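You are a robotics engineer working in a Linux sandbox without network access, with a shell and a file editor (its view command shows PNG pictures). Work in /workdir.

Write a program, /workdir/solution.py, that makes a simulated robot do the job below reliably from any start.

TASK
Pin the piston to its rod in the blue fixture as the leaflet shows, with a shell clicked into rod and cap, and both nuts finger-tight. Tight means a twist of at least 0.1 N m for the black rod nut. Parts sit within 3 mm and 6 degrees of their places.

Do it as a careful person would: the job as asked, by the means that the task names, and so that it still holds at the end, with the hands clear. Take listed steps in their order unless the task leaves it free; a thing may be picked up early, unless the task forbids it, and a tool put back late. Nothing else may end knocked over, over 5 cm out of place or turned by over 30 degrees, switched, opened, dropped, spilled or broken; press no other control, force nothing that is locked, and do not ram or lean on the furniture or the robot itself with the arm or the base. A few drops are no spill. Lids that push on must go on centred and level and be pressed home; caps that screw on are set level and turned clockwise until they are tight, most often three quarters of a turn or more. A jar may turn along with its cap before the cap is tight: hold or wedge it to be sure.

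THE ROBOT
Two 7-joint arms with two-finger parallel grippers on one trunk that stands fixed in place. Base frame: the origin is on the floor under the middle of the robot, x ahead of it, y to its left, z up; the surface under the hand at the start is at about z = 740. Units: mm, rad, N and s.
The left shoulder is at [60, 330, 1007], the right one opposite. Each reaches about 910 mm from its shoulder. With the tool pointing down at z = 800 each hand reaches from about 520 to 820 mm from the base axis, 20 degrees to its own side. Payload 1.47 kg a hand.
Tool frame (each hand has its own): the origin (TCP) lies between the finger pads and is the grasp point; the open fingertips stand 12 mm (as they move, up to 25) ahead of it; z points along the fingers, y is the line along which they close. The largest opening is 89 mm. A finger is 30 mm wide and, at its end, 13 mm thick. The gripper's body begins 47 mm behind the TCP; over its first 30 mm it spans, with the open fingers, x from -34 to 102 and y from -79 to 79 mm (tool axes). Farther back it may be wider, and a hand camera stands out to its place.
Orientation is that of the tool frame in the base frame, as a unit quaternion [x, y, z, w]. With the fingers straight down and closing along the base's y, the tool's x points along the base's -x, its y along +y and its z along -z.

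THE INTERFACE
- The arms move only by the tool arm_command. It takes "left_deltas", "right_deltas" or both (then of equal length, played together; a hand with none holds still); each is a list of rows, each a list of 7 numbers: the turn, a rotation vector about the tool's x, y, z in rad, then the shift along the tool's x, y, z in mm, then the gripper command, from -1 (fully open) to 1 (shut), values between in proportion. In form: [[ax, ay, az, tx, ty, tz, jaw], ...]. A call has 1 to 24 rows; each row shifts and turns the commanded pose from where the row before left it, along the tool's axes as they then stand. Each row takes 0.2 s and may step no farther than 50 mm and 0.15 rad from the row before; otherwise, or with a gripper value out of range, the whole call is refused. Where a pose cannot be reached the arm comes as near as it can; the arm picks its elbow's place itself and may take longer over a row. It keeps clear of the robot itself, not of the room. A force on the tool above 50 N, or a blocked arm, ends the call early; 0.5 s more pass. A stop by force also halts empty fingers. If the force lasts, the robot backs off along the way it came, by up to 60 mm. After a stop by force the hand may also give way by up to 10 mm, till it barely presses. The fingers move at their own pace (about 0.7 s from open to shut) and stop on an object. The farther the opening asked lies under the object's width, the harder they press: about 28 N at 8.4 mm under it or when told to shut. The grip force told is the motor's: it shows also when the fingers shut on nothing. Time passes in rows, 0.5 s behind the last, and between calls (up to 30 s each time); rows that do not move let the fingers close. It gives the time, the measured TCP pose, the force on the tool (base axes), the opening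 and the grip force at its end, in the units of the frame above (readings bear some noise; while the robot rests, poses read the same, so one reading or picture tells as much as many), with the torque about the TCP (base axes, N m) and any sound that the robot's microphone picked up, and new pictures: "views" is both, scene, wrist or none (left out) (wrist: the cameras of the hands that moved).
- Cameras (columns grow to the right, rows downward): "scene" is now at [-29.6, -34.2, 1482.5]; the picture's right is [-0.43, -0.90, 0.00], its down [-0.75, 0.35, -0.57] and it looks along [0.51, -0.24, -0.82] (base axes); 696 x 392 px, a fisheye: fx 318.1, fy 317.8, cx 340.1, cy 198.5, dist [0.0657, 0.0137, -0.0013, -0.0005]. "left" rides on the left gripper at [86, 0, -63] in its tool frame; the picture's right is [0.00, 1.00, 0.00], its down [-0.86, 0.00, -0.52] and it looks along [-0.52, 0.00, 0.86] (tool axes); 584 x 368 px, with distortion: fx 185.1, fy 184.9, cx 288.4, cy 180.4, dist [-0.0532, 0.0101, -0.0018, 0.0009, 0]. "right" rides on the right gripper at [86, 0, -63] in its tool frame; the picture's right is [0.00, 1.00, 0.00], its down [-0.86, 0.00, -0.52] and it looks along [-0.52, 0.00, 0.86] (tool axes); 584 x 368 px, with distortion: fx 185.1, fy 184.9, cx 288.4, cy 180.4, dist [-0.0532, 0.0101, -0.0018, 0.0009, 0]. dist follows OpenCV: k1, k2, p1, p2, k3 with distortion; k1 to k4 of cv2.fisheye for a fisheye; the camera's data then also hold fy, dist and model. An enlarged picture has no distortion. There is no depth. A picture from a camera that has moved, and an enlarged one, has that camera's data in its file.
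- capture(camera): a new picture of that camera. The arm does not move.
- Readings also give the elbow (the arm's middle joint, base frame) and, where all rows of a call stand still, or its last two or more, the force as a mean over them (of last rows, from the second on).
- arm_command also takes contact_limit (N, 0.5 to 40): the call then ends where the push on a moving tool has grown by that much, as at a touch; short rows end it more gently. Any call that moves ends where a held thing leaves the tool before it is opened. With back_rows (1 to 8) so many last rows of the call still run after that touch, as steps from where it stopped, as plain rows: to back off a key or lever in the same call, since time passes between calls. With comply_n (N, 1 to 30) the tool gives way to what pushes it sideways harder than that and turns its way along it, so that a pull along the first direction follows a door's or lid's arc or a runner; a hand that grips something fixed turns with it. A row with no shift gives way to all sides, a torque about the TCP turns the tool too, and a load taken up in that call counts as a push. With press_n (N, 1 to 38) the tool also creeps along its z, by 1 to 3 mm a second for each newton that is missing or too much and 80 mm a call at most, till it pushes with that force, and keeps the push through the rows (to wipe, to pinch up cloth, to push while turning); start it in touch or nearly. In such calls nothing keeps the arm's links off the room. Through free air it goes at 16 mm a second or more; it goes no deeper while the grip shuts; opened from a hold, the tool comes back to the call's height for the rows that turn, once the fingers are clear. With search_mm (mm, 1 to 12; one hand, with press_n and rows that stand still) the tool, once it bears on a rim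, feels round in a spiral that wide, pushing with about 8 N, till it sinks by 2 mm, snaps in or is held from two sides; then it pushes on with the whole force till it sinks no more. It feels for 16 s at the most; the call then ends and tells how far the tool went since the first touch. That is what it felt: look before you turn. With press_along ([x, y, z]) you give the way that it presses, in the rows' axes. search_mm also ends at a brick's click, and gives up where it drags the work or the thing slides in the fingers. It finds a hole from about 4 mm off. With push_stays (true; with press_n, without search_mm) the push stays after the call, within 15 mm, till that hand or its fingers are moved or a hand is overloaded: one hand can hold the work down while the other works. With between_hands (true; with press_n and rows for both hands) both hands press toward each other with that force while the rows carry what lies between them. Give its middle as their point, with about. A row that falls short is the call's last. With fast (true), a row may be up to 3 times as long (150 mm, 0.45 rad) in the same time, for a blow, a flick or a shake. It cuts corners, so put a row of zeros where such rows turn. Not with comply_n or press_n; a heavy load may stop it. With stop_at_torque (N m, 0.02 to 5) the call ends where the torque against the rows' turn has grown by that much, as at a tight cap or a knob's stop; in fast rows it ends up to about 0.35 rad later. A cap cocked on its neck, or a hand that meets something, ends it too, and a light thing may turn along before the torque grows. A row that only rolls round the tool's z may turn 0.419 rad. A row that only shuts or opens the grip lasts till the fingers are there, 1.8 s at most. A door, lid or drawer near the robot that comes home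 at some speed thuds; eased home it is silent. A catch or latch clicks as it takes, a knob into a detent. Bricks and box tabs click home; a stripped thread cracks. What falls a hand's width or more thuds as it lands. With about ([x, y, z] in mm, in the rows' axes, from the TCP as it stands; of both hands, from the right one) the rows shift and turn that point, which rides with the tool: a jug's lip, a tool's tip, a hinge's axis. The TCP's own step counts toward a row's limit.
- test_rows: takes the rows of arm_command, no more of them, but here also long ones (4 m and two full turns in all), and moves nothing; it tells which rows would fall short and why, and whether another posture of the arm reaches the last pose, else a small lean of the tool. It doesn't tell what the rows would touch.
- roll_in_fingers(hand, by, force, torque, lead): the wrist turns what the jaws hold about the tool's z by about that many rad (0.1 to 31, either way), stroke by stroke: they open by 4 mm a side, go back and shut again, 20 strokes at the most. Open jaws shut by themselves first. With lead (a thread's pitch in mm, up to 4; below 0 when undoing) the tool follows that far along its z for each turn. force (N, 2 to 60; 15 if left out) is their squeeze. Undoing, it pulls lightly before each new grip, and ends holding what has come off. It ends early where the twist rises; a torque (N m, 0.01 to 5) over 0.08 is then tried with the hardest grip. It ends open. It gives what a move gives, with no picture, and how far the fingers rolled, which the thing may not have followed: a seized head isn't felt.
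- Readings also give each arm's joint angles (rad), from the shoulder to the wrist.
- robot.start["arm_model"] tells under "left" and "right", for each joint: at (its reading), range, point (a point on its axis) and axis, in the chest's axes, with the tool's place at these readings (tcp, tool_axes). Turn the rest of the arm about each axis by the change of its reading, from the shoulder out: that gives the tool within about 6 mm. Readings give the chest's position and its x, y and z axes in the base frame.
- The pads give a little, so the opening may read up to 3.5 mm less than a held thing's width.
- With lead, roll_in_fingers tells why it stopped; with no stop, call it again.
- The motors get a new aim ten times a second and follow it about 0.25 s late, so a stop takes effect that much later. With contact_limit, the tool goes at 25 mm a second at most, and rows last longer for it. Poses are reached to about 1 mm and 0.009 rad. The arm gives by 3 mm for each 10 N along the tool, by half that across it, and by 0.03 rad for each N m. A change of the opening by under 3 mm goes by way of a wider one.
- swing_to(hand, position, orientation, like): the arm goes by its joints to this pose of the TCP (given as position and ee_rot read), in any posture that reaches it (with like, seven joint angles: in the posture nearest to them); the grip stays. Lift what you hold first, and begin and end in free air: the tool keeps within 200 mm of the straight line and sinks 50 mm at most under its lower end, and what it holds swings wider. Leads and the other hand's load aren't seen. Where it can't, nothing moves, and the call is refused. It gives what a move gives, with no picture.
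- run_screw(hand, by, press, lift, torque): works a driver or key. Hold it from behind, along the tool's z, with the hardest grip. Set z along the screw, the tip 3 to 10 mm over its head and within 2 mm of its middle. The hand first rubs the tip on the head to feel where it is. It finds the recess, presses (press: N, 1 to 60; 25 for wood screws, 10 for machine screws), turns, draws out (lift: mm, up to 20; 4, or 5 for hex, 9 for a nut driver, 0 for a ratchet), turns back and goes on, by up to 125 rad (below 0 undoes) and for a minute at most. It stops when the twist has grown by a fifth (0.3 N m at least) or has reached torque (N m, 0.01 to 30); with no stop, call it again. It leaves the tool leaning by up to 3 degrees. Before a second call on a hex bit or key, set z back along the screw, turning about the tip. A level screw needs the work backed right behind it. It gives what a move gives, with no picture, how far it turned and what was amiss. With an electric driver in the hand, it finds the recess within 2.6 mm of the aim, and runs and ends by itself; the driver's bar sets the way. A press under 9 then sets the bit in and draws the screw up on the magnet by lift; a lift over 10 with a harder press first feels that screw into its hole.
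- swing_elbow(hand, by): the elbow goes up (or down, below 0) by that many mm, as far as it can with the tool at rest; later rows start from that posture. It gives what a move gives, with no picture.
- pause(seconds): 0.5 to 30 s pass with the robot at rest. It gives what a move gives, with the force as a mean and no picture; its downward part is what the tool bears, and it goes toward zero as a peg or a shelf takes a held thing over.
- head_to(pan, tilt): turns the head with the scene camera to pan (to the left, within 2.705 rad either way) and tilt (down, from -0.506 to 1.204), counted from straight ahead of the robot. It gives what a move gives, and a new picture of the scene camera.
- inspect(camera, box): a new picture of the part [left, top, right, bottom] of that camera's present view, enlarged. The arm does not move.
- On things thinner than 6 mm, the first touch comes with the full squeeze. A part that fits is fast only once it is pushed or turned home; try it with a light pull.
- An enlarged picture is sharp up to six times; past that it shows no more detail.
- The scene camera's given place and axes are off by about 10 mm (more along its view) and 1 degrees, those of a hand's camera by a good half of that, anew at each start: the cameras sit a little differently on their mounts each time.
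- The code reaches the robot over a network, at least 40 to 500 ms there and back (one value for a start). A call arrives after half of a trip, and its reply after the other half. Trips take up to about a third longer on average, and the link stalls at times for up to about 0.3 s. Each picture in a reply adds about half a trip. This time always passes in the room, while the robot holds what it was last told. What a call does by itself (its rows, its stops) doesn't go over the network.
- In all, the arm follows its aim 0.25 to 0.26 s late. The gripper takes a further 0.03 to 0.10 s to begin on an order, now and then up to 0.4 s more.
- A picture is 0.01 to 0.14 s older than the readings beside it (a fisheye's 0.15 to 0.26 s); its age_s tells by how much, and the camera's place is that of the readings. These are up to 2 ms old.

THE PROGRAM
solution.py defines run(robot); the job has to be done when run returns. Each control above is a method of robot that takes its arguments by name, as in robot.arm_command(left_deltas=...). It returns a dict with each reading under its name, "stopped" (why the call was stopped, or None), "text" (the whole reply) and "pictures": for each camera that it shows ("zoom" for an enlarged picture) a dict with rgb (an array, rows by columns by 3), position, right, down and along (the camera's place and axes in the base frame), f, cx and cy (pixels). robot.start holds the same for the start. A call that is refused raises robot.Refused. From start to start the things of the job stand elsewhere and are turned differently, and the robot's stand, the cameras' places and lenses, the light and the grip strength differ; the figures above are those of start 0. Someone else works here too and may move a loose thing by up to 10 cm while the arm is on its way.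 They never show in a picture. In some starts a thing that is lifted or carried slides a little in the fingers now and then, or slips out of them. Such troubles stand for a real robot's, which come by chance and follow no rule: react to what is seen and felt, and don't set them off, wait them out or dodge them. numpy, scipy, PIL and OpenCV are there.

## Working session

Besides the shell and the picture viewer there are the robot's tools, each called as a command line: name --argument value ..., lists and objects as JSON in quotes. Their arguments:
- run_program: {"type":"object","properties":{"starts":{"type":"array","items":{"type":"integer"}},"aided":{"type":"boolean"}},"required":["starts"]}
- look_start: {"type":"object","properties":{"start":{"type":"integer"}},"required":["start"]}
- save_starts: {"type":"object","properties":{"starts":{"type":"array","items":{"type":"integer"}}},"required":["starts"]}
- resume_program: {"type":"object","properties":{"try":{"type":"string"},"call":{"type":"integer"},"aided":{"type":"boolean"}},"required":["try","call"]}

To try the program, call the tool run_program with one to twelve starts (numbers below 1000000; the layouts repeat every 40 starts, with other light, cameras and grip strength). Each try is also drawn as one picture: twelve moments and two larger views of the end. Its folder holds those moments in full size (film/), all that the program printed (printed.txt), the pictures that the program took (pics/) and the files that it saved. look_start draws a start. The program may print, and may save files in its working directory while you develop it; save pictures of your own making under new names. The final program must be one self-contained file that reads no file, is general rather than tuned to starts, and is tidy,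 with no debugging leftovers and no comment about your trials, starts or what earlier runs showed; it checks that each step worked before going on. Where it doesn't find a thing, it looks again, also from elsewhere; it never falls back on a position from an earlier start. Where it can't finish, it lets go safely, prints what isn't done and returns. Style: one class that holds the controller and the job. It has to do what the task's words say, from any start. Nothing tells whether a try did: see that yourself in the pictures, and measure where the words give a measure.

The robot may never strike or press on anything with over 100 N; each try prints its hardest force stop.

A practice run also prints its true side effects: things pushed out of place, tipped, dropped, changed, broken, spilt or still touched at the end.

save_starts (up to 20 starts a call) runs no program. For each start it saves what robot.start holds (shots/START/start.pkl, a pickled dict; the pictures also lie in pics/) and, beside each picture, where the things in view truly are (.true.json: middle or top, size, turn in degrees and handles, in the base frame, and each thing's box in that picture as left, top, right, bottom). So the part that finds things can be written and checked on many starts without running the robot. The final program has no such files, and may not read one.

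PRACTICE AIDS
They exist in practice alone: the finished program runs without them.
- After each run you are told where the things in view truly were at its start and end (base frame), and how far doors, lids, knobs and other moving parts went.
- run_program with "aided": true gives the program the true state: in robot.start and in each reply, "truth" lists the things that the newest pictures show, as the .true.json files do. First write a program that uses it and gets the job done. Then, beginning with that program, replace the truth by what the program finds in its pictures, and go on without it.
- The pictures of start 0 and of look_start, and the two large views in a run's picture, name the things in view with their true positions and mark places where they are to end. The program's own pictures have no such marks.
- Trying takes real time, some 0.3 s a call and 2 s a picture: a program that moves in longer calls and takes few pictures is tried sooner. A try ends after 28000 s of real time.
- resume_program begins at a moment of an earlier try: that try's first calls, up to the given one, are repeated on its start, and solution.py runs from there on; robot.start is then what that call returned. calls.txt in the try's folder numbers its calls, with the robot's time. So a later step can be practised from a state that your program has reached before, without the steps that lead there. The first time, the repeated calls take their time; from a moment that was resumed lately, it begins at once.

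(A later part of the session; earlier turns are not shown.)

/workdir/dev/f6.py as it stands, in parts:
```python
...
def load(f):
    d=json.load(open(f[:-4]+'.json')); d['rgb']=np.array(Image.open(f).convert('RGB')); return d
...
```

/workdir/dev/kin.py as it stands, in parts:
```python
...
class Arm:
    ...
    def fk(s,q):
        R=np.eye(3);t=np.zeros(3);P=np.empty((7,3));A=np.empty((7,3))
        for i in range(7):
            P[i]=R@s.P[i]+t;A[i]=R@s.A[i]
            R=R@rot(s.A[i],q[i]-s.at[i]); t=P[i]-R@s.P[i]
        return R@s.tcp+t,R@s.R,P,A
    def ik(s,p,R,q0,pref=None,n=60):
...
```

```bash
cd /workdir
cat > dev/k2.py <<'E'
import pickle,sys; sys.path.insert(0,'dev')
from kin import *
np.set_printoptions(precision=2,suppress=True,linewidth=170)
d=pickle.load(open('shots/0/start.pkl','rb')); arm=Arm(d,'right'); rad=np.radians
def tool(psi,tilt=0): return Rot.from_euler('ZY',[psi,-tilt],degrees=True).as_matrix()@np.diag([1.,-1,-1])
rng=np.random.default_rng(0)
def best(p,R,wall):
    out=[]
    for k in range(25):
        q,e=arm.ik(p,R,rng.uniform([-1.8,-1,-1.8,1,-2,-1,-3],[1.8,1,1.8,2.8,2,2,3]),None,40)
        if e>1: continue
        x,Q,P,A=arm.fk(q); m=np.minimum(q-arm.lim[:,0],arm.lim[:,1]-q).min()
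        if P[3][1]<wall+150 or P[3][2]<1050: continue
        out.append((m,q,P[3],P[5]))
    return max(out,key=lambda o:o[0]) if out else None
for name,off,psi,t in [('piston t55',(0,0,35),0,55),('piston 180',(-5,0,45),180,-30),('rod t68',(-10,0,85),0,68),('rod t68 up',(-70,0,125),0,68),('rod 180',(-10,0,85),180,-45),('pin 180',(-60,0,48),180,-22),('pin t50',(-70,0,45),0,50)]:
    for F in [(549,-271),(549,-371),(699,-271)]:
        print(name,F,best(np.array([*F,740.])+off,tool(psi,t),F[1]-250))
E
python3 dev/k2.py | sed 's/array//g; s/np.float64//'
```

```text
piston t55 (549, -271) ((0.5271469630670742), ([ 1.  ,  0.92, -0.83,  2.63, -0.08, -1.07,  0.77]), ([ 230.44, -136.9 , 1156.55]), ([ 315.52, -323.95,  871.85]))
piston t55 (549, -371) ((0.5248083219236368), ([-0.39,  0.68,  0.24,  2.63, -0.09, -1.1 , -0.2 ]), ([ 272.69, -402.91, 1202.04]), ([ 304.07, -356.05,  855.49]))
piston t55 (699, -271) ((0.9305901245285088), ([ 0.49,  0.86, -0.43,  2.12, -0.04, -0.73,  0.41]), ([ 293.87, -230.73, 1162.32]), ([ 456.78, -301.12,  859.36]))
piston 180 (549, -271) ((0.9053009796482816), ([ 0.14,  0.34, -0.17,  2.25, -2.05, -0.07, -1.08]), ([ 205.6 , -318.44, 1266.36]), ([ 451.69, -338.01, 1016.69]))
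piston 180 (549, -371) ((0.9025542277881096), ([ 0.01,  0.33,  0.06,  2.26,  2.09, -0.06,  1.1 ]), ([ 205.46, -324.96, 1266.64]), ([ 450.18, -303.06, 1015.81]))
piston 180 (699, -271) ((1.0449407073944332), ([ 0.54,  0.96, -0.82,  1.46, -2.01, -0.61, -0.7 ]), ([ 303.12, -228.67, 1145.95]), ([ 620.82, -320.17, 1027.73]))
rod t68 (549, -271) ((0.39688906415923975), ([-1.85, -1.24,  2.09,  2.71,  0.06, -1.26,  1.13]), ([ 182.9 ,  -68.  , 1077.55]), ([ 298.07, -339.84,  887.5 ]))
rod t68 (549, -371) ((0.19529992696777176), ([ 0.3 ,  0.78, -0.48,  2.66, -0.17, -1.46,  0.31]), ([ 295.52, -281.1 , 1182.47]), ([ 283.04, -394.16,  850.3 ]))
rod t68 (699, -271) ((0.6700772606836675), ([-2.33, -1.02,  2.34,  2.2 ,  0.  , -0.99,  0.72]), ([ 272.6 , -160.83, 1128.97]), ([ 438.76, -321.16,  864.45]))
rod t68 up (549, -271) ((0.21525447667889708), ([-1.9 , -0.79,  2.21,  2.94,  0.15, -1.32,  0.71]), ([ 174.02, -125.  , 1190.44]), ([ 228.6 , -320.66,  904.05]))
rod t68 up (549, -371) ((0.21928245202269725), ([-0.55,  0.53,  0.33,  2.93, -0.18, -1.44, -0.23]), ([ 231.94, -415.85, 1234.25]), ([ 222.45, -353.57,  888.83]))
rod t68 up (699, -271) ((0.6120709877930204), ([ 0.91,  0.8 , -0.83,  2.47,  0.01, -1.05,  0.61]), ([ 234.85, -167.71, 1185.25]), ([ 376.8 , -314.48,  899.61]))
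rod 180 (549, -271) ((0.6058918686558696), ([ 1.8 ,  1.3 , -1.42,  2.55,  2.28,  0.77,  2.  ]), ([  46.82,  -41.08, 1078.18]), ([ 342.25, -201.78,  977.27]))
rod 180 (549, -371) ((0.6744097967831708), ([ 1.3 ,  0.5 , -1.29,  2.48,  2.38,  0.44,  1.1 ]), ([ 149.45, -194.74, 1256.68]), ([ 388.89, -303.24, 1023.92]))
rod 180 (699, -271) ((0.9711901531535658), ([ 1.16,  0.96, -1.08,  1.97,  2.08,  0.41,  1.83]), ([ 203.88, -114.44, 1153.76]), ([ 500.91, -197.43,  985.94]))
pin 180 (549, -271) ((0.8424919484060811), ([-0.29,  0.35,  0.69,  2.32,  2.01, -0.38,  1.37]), ([ 202.94, -337.45, 1267.97]), ([ 410.82, -196.53, 1022.6 ]))
pin 180 (549, -371) ((0.8288012013875803), ([-0.83,  0.41,  0.96,  2.33,  2.  , -0.37,  1.07]), ([ 188.96, -406.5 , 1264.06]), ([ 430.38, -304.28, 1030.5 ]))
pin 180 (699, -271) ((0.6696323872096523), ([ 1.12,  0.87, -1.05,  2.02,  1.34,  0.59,  2.38]), ([ 206.18, -133.1 , 1175.99]), ([ 495.27, -218.83,  996.11]))
pin t50 (549, -271) ((0.32177053989843785), ([-1.24, -1.11,  1.88,  2.69,  2.73,  0.61, -1.54]), ([  20.04,  -58.32, 1122.24]), ([ 288.57, -195.02,  942.01]))
pin t50 (549, -371) ((0.3444710491566729), ([-2.46, -0.83,  2.23,  2.81, -0.42, -1.27,  0.62]), ([ 270.15, -211.47, 1181.51]), ([ 250.12, -415.1 ,  896.18]))
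pin t50 (699, -271) ((0.8166188199605307), ([ 0.98,  0.98, -1.03,  2.34, -0.47, -0.83,  1.09]), ([ 241.64, -139.82, 1146.79]), ([ 417.56, -338.61,  916.97]))
```

```bash
cd /workdir && ls -la . dev runs shots | head -120
```

```text
.:
total 44
drwxr-xr-x  7 agent agent 4096 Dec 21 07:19 .
drwxr-xr-x 22 root  root  4096 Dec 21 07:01 ..
drwxr-xr-x  2 agent agent 4096 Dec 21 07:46 dev
-rw-r--r--  1 agent agent  561 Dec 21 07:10 lay.py
drwxr-xr-x  2 agent agent 4096 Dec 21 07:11 pics
drwxr-xr-x  7 agent agent 4096 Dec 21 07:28 runs
drwxr-xr-x 42 agent agent 4096 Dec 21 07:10 shots
-rw-r--r--  1 agent agent 7513 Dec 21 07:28 solution.py
drwxr-xr-x  3 agent agent 4096 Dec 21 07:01 start0

dev:
total 116
drwxr-xr-x 2 agent agent 4096 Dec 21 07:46 .
drwxr-xr-x 7 agent agent 4096 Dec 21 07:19 ..
-rw-r--r-- 1 agent agent 3056 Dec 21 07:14 base.py
-rw-r--r-- 1 agent agent 3508 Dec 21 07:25 dimfit.py
-rw-r--r-- 1 agent agent  797 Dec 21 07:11 e1.py
-rw-r--r-- 1 agent agent 1416 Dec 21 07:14 e2.py
-rw-r--r-- 1 agent agent 2156 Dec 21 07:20 e3.py
-rw-r--r-- 1 agent agent 2895 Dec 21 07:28 e4.py
-rw-r--r-- 1 agent agent  582 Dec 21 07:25 f1.py
-rw-r--r-- 1 agent agent  905 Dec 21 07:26 f2.py
-rw-r--r-- 1 agent agent  845 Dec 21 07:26 f3.py
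-rw-r--r-- 1 agent agent 1550 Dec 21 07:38 f4.py
-rw-r--r-- 1 agent agent 1400 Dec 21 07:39 f5.py
-rw-r--r-- 1 agent agent 1368 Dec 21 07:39 f6.py
-rw-r--r-- 1 agent agent 1666 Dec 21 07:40 f7.py
-rw-r--r-- 1 agent agent 1862 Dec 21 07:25 fix.pkl
-rw-r--r-- 1 agent agent 1869 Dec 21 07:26 fix2.pkl
-rw-r--r-- 1 agent agent 5900 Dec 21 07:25 geo.py
-rw-r--r-- 1 agent agent 1182 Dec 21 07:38 he17.pkl
-rw-r--r-- 1 agent agent  825 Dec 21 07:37 k1.py
-rw-r--r-- 1 agent agent 1095 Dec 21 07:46 k2.py
-rw-r--r-- 1 agent agent 1562 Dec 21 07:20 kin.py
-rw-r--r-- 1 agent agent 4010 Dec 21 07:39 models.py
-rw-r--r-- 1 agent agent  657 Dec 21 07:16 mont.py
-rw-r--r-- 1 agent agent 2154 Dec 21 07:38 parts.pkl
-rw-r--r-- 1 agent agent  161 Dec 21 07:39 room.txt
-rw-r--r-- 1 agent agent 1731 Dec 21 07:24 tri.py
-rw-r--r-- 1 agent agent  228 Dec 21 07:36 v4.py

runs:
total 28
drwxr-xr-x 7 agent agent 4096 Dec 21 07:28 .
drwxr-xr-x 7 agent agent 4096 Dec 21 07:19 ..
drwxr-xr-x 3 agent agent 4096 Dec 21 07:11 003_start1
drwxr-xr-x 4 agent agent 4096 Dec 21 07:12 004_start0
drwxr-xr-x 4 agent agent 4096 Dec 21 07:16 005_start0
drwxr-xr-x 4 agent agent 4096 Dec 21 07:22 006_start0
drwxr-xr-x 4 agent agent 4096 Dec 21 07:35 007_start17

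shots:
total 168
drwxr-xr-x 42 agent agent 4096 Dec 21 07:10 .
drwxr-xr-x  7 agent agent 4096 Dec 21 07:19 ..
drwxr-xr-x  3 agent agent 4096 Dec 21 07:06 0
drwxr-xr-x  3 agent agent 4096 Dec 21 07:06 1
drwxr-xr-x  3 agent agent 4096 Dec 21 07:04 10
drwxr-xr-x  3 agent agent 4096 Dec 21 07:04 11
drwxr-xr-x  3 agent agent 4096 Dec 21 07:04 12
drwxr-xr-x  3 agent agent 4096 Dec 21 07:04 13
drwxr-xr-x  3 agent agent 4096 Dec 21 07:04 14
drwxr-xr-x  3 agent agent 4096 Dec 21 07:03 15
drwxr-xr-x  3 agent agent 4096 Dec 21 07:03 16
drwxr-xr-x  3 agent agent 4096 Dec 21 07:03 17
drwxr-xr-x  3 agent agent 4096 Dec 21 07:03 18
drwxr-xr-x  3 agent agent 4096 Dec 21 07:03 19
drwxr-xr-x  3 agent agent 4096 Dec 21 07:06 2
drwxr-xr-x  3 agent agent 4096 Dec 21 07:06 20
drwxr-xr-x  3 agent agent 4096 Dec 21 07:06 21
drwxr-xr-x  3 agent agent 4096 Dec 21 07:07 22
drwxr-xr-x  3 agent agent 4096 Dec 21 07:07 23
drwxr-xr-x  3 agent agent 4096 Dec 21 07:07 24
drwxr-xr-x  3 agent agent 4096 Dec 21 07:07 25
drwxr-xr-x  3 agent agent 4096 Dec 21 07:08 26
drwxr-xr-x  3 agent agent 4096 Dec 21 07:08 27
drwxr-xr-x  3 agent agent 4096 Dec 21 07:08 28
drwxr-xr-x  3 agent agent 4096 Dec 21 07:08 29
drwxr-xr-x  3 agent agent 4096 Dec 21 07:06 3
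drwxr-xr-x  3 agent agent 4096 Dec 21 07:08 30
drwxr-xr-x  3 agent agent 4096 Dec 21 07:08 31
drwxr-xr-x  3 agent agent 4096 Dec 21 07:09 32
drwxr-xr-x  3 agent agent 4096 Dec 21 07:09 33
drwxr-xr-x  3 agent agent 4096 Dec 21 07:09 34
drwxr-xr-x  3 agent agent 4096 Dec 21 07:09 35
drwxr-xr-x  3 agent agent 4096 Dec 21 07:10 36
drwxr-xr-x  3 agent agent 4096 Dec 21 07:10 37
drwxr-xr-x  3 agent agent 4096 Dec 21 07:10 38
drwxr-xr-x  3 agent agent 4096 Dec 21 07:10 39
drwxr-xr-x  3 agent agent 4096 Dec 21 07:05 4
drwxr-xr-x  3 agent agent 4096 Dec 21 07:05 5
drwxr-xr-x  3 agent agent 4096 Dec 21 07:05 6
drwxr-xr-x  3 agent agent 4096 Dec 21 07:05 7
drwxr-xr-x  3 agent agent 4096 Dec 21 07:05 8
drwxr-xr-x  3 agent agent 4096 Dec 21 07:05 9
```

```bash
cd /workdir && cat dev/base.py dev/kin.py dev/geo.py
```

```text
import numpy as np, cv2, pickle
from scipy.spatial.transform import Rotation as Rot
def Rz(a): return Rot.from_rotvec([0,0,a]).as_matrix()
def Ry(a): return Rot.from_rotvec([0,a,0]).as_matrix()
def Rx(a): return Rot.from_rotvec([a,0,0]).as_matrix()
DOWN=np.diag([-1.,1,-1])
class B:
    def __init__(s,robot):
        s.r=robot; s.last=robot.start; s.jaw={'left':-1.,'right':-1.}; s.n=0
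    def pose(s,h):
        return np.array(s.last[h+'_position'],float), Rot.from_quat(s.last[h+'_ee_rot']).as_matrix()
    def rows(s,h,p,R,jaw,step=45,turn=0.14,p0=None,R0=None):
        if p0 is None: p0,R0=s.pose(h)
        p=np.array(p,float)
        rv=Rot.from_matrix(R0.T@R).as_rotvec()
        n=max(1,int(np.ceil(max(np.linalg.norm(p-p0)/step,np.linalg.norm(rv)/turn))))
        out=[];Rc=R0
        for i in range(n):
            out.append([*(rv/n),*(Rc.T@((p-p0)/n)),jaw]); Rc=Rc@Rot.from_rotvec(rv/n).as_matrix()
        return [[float(x) for x in r] for r in out]
    def cmd(s,h,rows,**k):
        for i in range(0,len(rows),24):
            s.last=s.r.arm_command(**{h+'_deltas':rows[i:i+24]},**k)
            if s.last['stopped']: print('STOP',s.last['stopped']); break
        return s.last
    def go(s,h,p,R=None,jaw=None,step=45,**k):
        if R is None: R=s.pose(h)[1]
        if jaw is not None: s.jaw[h]=jaw
        s.cmd(h,s.rows(h,p,R,s.jaw[h],step),**k)
        q,Q=s.pose(h)
        print('go',h,np.round(p,1),'err',np.round(q-p,2),np.round(np.degrees(Rot.from_matrix(Q@R.T).as_rotvec()),2),'F',s.last[h+'_force'],'gap',s.last[h+'_finger_gap'],'t',s.last['time'])
        return s.last
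    def save(s,name,d):
        pickle.dump({k:v for k,v in d.items()},open(name+'.pkl','wb'))
CAMP=np.array([86.,0,-63]); CAMR=np.array([[0,1,0],[-0.8551,0,-0.5185],[-0.5185,0,0.8551]]).T
def proj(pic,P):
    P=np.atleast_2d(P)-pic['position']
    x=P@pic['right']/(P@pic['along']); y=P@pic['down']/(P@pic['along'])
    d=pic.get('dist')
    if d is not None and pic.get('model')=='radial':
        r2=x*x+y*y; k=1+d[0]*r2+d[1]*r2*r2
        x,y=x*k+2*d[2]*x*y+d[3]*(r2+2*x*x), y*k+d[2]*(r2+2*y*y)+2*d[3]*x*y
    elif d is not None:
        r=np.hypot(x,y); t=np.arctan(r); k=t*(1+d[0]*t**2+d[1]*t**4+d[2]*t**6+d[3]*t**8)/r; x,y=x*k,y*k
    return np.c_[pic['cx']+pic['f']*x,pic['cy']+pic.get('fy',pic['f'])*y]
def zoom_at(b,h,P,half):
    p,R=b.pose(h); st=b.r.start['pictures'][h]
    C=R@CAMR
    pic=dict(st,position=p+R@CAMP,right=C[:,0],down=C[:,1],along=C[:,2])
    u,v=proj(pic,P)[0]; d=np.linalg.norm(np.array(P)-pic['position'])
    w=max(half*185/d,30); hh=w*0.8
    box=[max(0,u-w),max(0,v-hh),min(583,u+w),min(367,v+hh)]
    r=b.r.inspect(camera=h,box=[int(x) for x in box])
    z=r['pictures']['zoom']; print('zoom',P,[int(x) for x in box],r['text'][:12],z['rgb'].shape)
    return z
def look_pose(P,dist,yaw,elev):
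    """tool pose with camera looking at P, from azimuth (camera heading yaw), elevation below the horizon"""
    R=Rz(yaw)@Ry(-(np.radians(58.77)-elev))@DOWN
    C=R@CAMR
    return np.array(P,float)-dist*C[:,2]-R@CAMP,R
import numpy as np
from scipy.spatial.transform import Rotation as Rot
def rot(a,t):
    x,y,z=a; c,s=np.cos(t),np.sin(t); C=1-c
    return np.array([[c+x*x*C,x*y*C-z*s,x*z*C+y*s],[y*x*C+z*s,c+y*y*C,y*z*C-x*s],[z*x*C-y*s,z*y*C+x*s,c+z*z*C]])
class Arm:
    def __init__(s,start,h):
        m=start['arm_model'][h]; c=np.array(start['chest position'])
        s.at=np.array(m['at']); s.P=np.array(m['point'])+c; s.A=np.array(m['axis']); s.A/=np.linalg.norm(s.A,axis=1)[:,None]
        s.tcp=np.array(m['tcp'])+c; s.R=Rot.from_matrix(np.array(m['tool_axes']).T).as_matrix(); s.lim=np.array(m['range'])
    def fk(s,q):
        R=np.eye(3);t=np.zeros(3);P=np.empty((7,3));A=np.empty((7,3))
        for i in range(7):
            P[i]=R@s.P[i]+t;A[i]=R@s.A[i]
            R=R@rot(s.A[i],q[i]-s.at[i]); t=P[i]-R@s.P[i]
        return R@s.tcp+t,R@s.R,P,A
    def ik(s,p,R,q0,pref=None,n=60):
        q=np.array(q0,float)
        for it in range(n):
            x,Q,P,A=s.fk(q)
            e=np.r_[(p-x)/300,Rot.from_matrix(R@Q.T).as_rotvec()]
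            J=np.r_[np.cross(A,x-P).T/300,A.T]
            Ji=J.T@np.linalg.inv(J@J.T+1e-4*np.eye(6))
            dq=Ji@e
            if pref is not None and it<n-10:
                g=np.array([0,0,-1,0,-.3,0,0])*q*0.5
                dq+=(np.eye(7)-Ji@J)@g
            dq*=min(1,0.4/max(abs(dq).max(),1e-9))
            q=np.clip(q+dq,s.lim[:,0]+.03,s.lim[:,1]-.03)
            if abs(dq).max()<1e-4: break
        x,Q,P,A=s.fk(q)
        return q,np.linalg.norm(p-x)+300*np.linalg.norm(Rot.from_matrix(R@Q.T).as_rotvec())
import numpy as np, cv2
from scipy.spatial.transform import Rotation as Rot
from scipy.ndimage import map_coordinates

def loft(rings, closed=False, flat=False):
    """Skin over equally long rings of points; open ends get (convex) lids."""
    rings = np.asarray(rings, float)
    m, n = rings.shape[:2]
    tris = []
    for i in range(m if closed else m - 1):
        for j in range(n):
            a, b = i * n + j, i * n + (j + 1) % n
            c, d = (i + 1) % m * n + (j + 1) % n, (i + 1) % m * n + j
            tris += [(a, b, c), (a, c, d)]
    if not closed:
        e = (m - 1) * n
        for j in range(1, n - 1):
            tris += [(0, j + 1, j), (e, e + j, e + j + 1)]
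    V, F = rings.reshape(-1, 3), np.array(tris)
    if np.einsum('ij,ij', V[F[:, 0]], np.cross(V[F[:, 1]], V[F[:, 2]])) < 0:
        F = F[:, ::-1]
    return V, F

def prism(outline, axis, lo, hi):
    return loft([np.insert(np.array(outline, float), axis, t, axis=1) for t in (lo, hi)])

def box(x0, x1, y0, y1, z0, z1):
    return prism([(x0, y0), (x1, y0), (x1, y1), (x0, y1)], 2, z0, z1)

def lathe(profile, axis, centre=(0, 0), arc=None, n=28):
    """Closed (radius, height) profile turned about an axis."""
    r, h = np.array(profile, float).T
    angles = np.linspace(*np.radians(arc), n + 1) if arc else np.arange(n) * 2 * np.pi / n
    return loft([np.insert(np.c_[centre[0] + r * np.cos(a), centre[1] + r * np.sin(a)], axis, h, axis=1)
                 for a in angles], closed=not arc)

def tube(r0, r1, lo, hi, axis, centre=(0, 0), arc=None, n=28):
    return lathe([(r0, lo), (r1, lo), (r1, hi), (r0, hi)], axis, centre, arc, n)

def rod_of(profile, axis, centre=(0, 0), n=20):
    a = np.arange(n) * 2 * np.pi / n
    return loft([np.insert(np.c_[centre[0] + r * np.cos(a), centre[1] + r * np.sin(a)], axis, h, axis=1) for r, h in profile])

def mirrored(pieces, axis):
    flip = np.where(np.arange(3) == axis, -1., 1.)
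    return pieces + [(V * flip, F[:, ::-1]) for V, F in pieces]

class Shape:
    def __init__(s, pieces):
        offs = np.cumsum([0] + [len(V) for V, F in pieces])
        s.V = np.concatenate([V for V, F in pieces])
        s.F = np.concatenate([F + o for (V, F), o in zip(pieces, offs)])
        s.piece = np.concatenate([np.full(len(V), i) for i, (V, F) in enumerate(pieces)])
        N = np.cross(s.V[s.F[:, 1]] - s.V[s.F[:, 0]], s.V[s.F[:, 2]] - s.V[s.F[:, 0]])
        s.N = N / np.maximum(np.linalg.norm(N, axis=1), 1e-9)[:, None]
        half = np.concatenate([s.F[:, [0, 1]], s.F[:, [1, 2]], s.F[:, [2, 0]]])
        face = np.tile(np.arange(len(s.F)), 3)
        order = np.argsort(half.min(1) * len(s.V) + half.max(1), kind='stable')
        s.E, s.EF = half[order][::2], face[order].reshape(-1, 2)
        cos = np.einsum('ij,ij->i', s.N[s.EF[:, 0]], s.N[s.EF[:, 1]])
        keep = cos < 0.9999
        s.E, s.EF, s.sharp = s.E[keep], s.EF[keep], cos[keep] < 0.8

    def outline(s, eye, step):
        front = np.einsum('ij,ij->i', s.N, eye - s.V[s.F[:, 0]]) > 0
        a, b = front[s.EF[:, 0]], front[s.EF[:, 1]]
        on = (a != b) | (s.sharp & a)
        E = s.E[on]
        length = np.linalg.norm(s.V[E[:, 1]] - s.V[E[:, 0]], axis=1)
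        count = np.floor(length / step + (np.arange(len(E)) * 0.618) % 1).astype(int)
        idx = np.repeat(np.arange(len(E)), count)
        t = (np.arange(len(idx)) - np.repeat(np.cumsum(count) - count, count) + 0.5) / count[idx]
        return E[idx], t, (a != b)[on][idx]

    def hides(s, eye, pts, slack=0.4):
        T = s.V[s.F] - eye
        det = np.linalg.det(T)
        T = T[det < -1e-3]
        if not len(T) or not len(pts): return np.zeros(len(pts), bool)
        d = pts - eye
        inv = np.linalg.inv(T.transpose(0, 2, 1)).astype(np.float32)
        dd = d.T.astype(np.float32)
        l0, l1, l2 = inv[:, 0] @ dd, inv[:, 1] @ dd, inv[:, 2] @ dd
        return ((np.minimum(np.minimum(l0, l1), l2) > 0) & (l0 + l1 + l2 > 1 + slack / np.linalg.norm(d, axis=1))).any(0)

def pose(p=(0, 0, 0), R=np.eye(3)):
    T = np.eye(4); T[:3, :3] = R; T[:3, 3] = p
    return T
def twist(x): return pose(x[:3], Rot.from_rotvec(x[3:]).as_matrix())
def app(T, P): return np.asarray(P) @ T[:3, :3].T + T[:3, 3]
inv = np.linalg.inv

class View:
    def __init__(s, pic):
        s.rgb = pic['rgb']; s.f = pic['f']; s.c = np.array([pic['cx'], pic['cy']])
        s.given = pose(pic['position'], Rot.from_matrix(np.array([pic['right'], pic['down'], pic['along']]).T).as_matrix())
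        s.T = s.given
        lg = np.log(cv2.GaussianBlur(s.rgb.astype(np.float32), (0, 0), 0.8) + 20)
        s.ch = np.dstack([lg.mean(2), 2 * (lg[..., 0] - lg[..., 1]), 2 * (lg[..., 1] - lg[..., 2])])
    def px(s, P):
        X = app(inv(s.T), P)
        return X[:, :2] / X[:, 2:] * s.f + s.c
    def match(s, P, D, reach):
        u = s.px(P); t = s.px(P + 0.1 * D) - u
        L = np.linalg.norm(t, axis=1); t /= np.maximum(L, 1e-9)[:, None]
        n = np.c_[-t[:, 1], t[:, 0]]
        k = np.arange(-int(reach) - 2, int(reach) + 3)
        prof = 0
        for o in (-1.5, 0, 1.5):
            g = (u[:, None] + k[None, :, None] * n[:, None] + o * t[:, None]).astype(np.float32)
            prof = prof + cv2.remap(s.ch, g[..., 0], g[..., 1], cv2.INTER_CUBIC, borderMode=cv2.BORDER_REPLICATE) / 3
        G = np.linalg.norm(prof[:, 2:] - prof[:, :-2], axis=2) / 2
        a, b, c = G[:, :-2], G[:, 1:-1], G[:, 2:]
        off = k[2:-2] + 0.5 * (a - c) / np.minimum(a - 2 * b + c, -1e-9)
        score = np.where((b >= a) & (b > c) & (b > 0.012), np.minimum(b, 0.1) ** 0.7 * np.exp(-2 * (np.clip(off, -99, 99) / reach) ** 2), 0)
        j = score.argmax(1); i = np.arange(len(u))
        h, w = s.rgb.shape[:2]
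        inside = (u[:, 0] > 3) & (u[:, 0] < w - 4) & (u[:, 1] > 3) & (u[:, 1] < h - 4)
        ok = (score[i, j] > 0) & inside
        return u + np.where(ok, off[i, j], 0)[:, None] * n, n, ok, inside, b[i, j]
```

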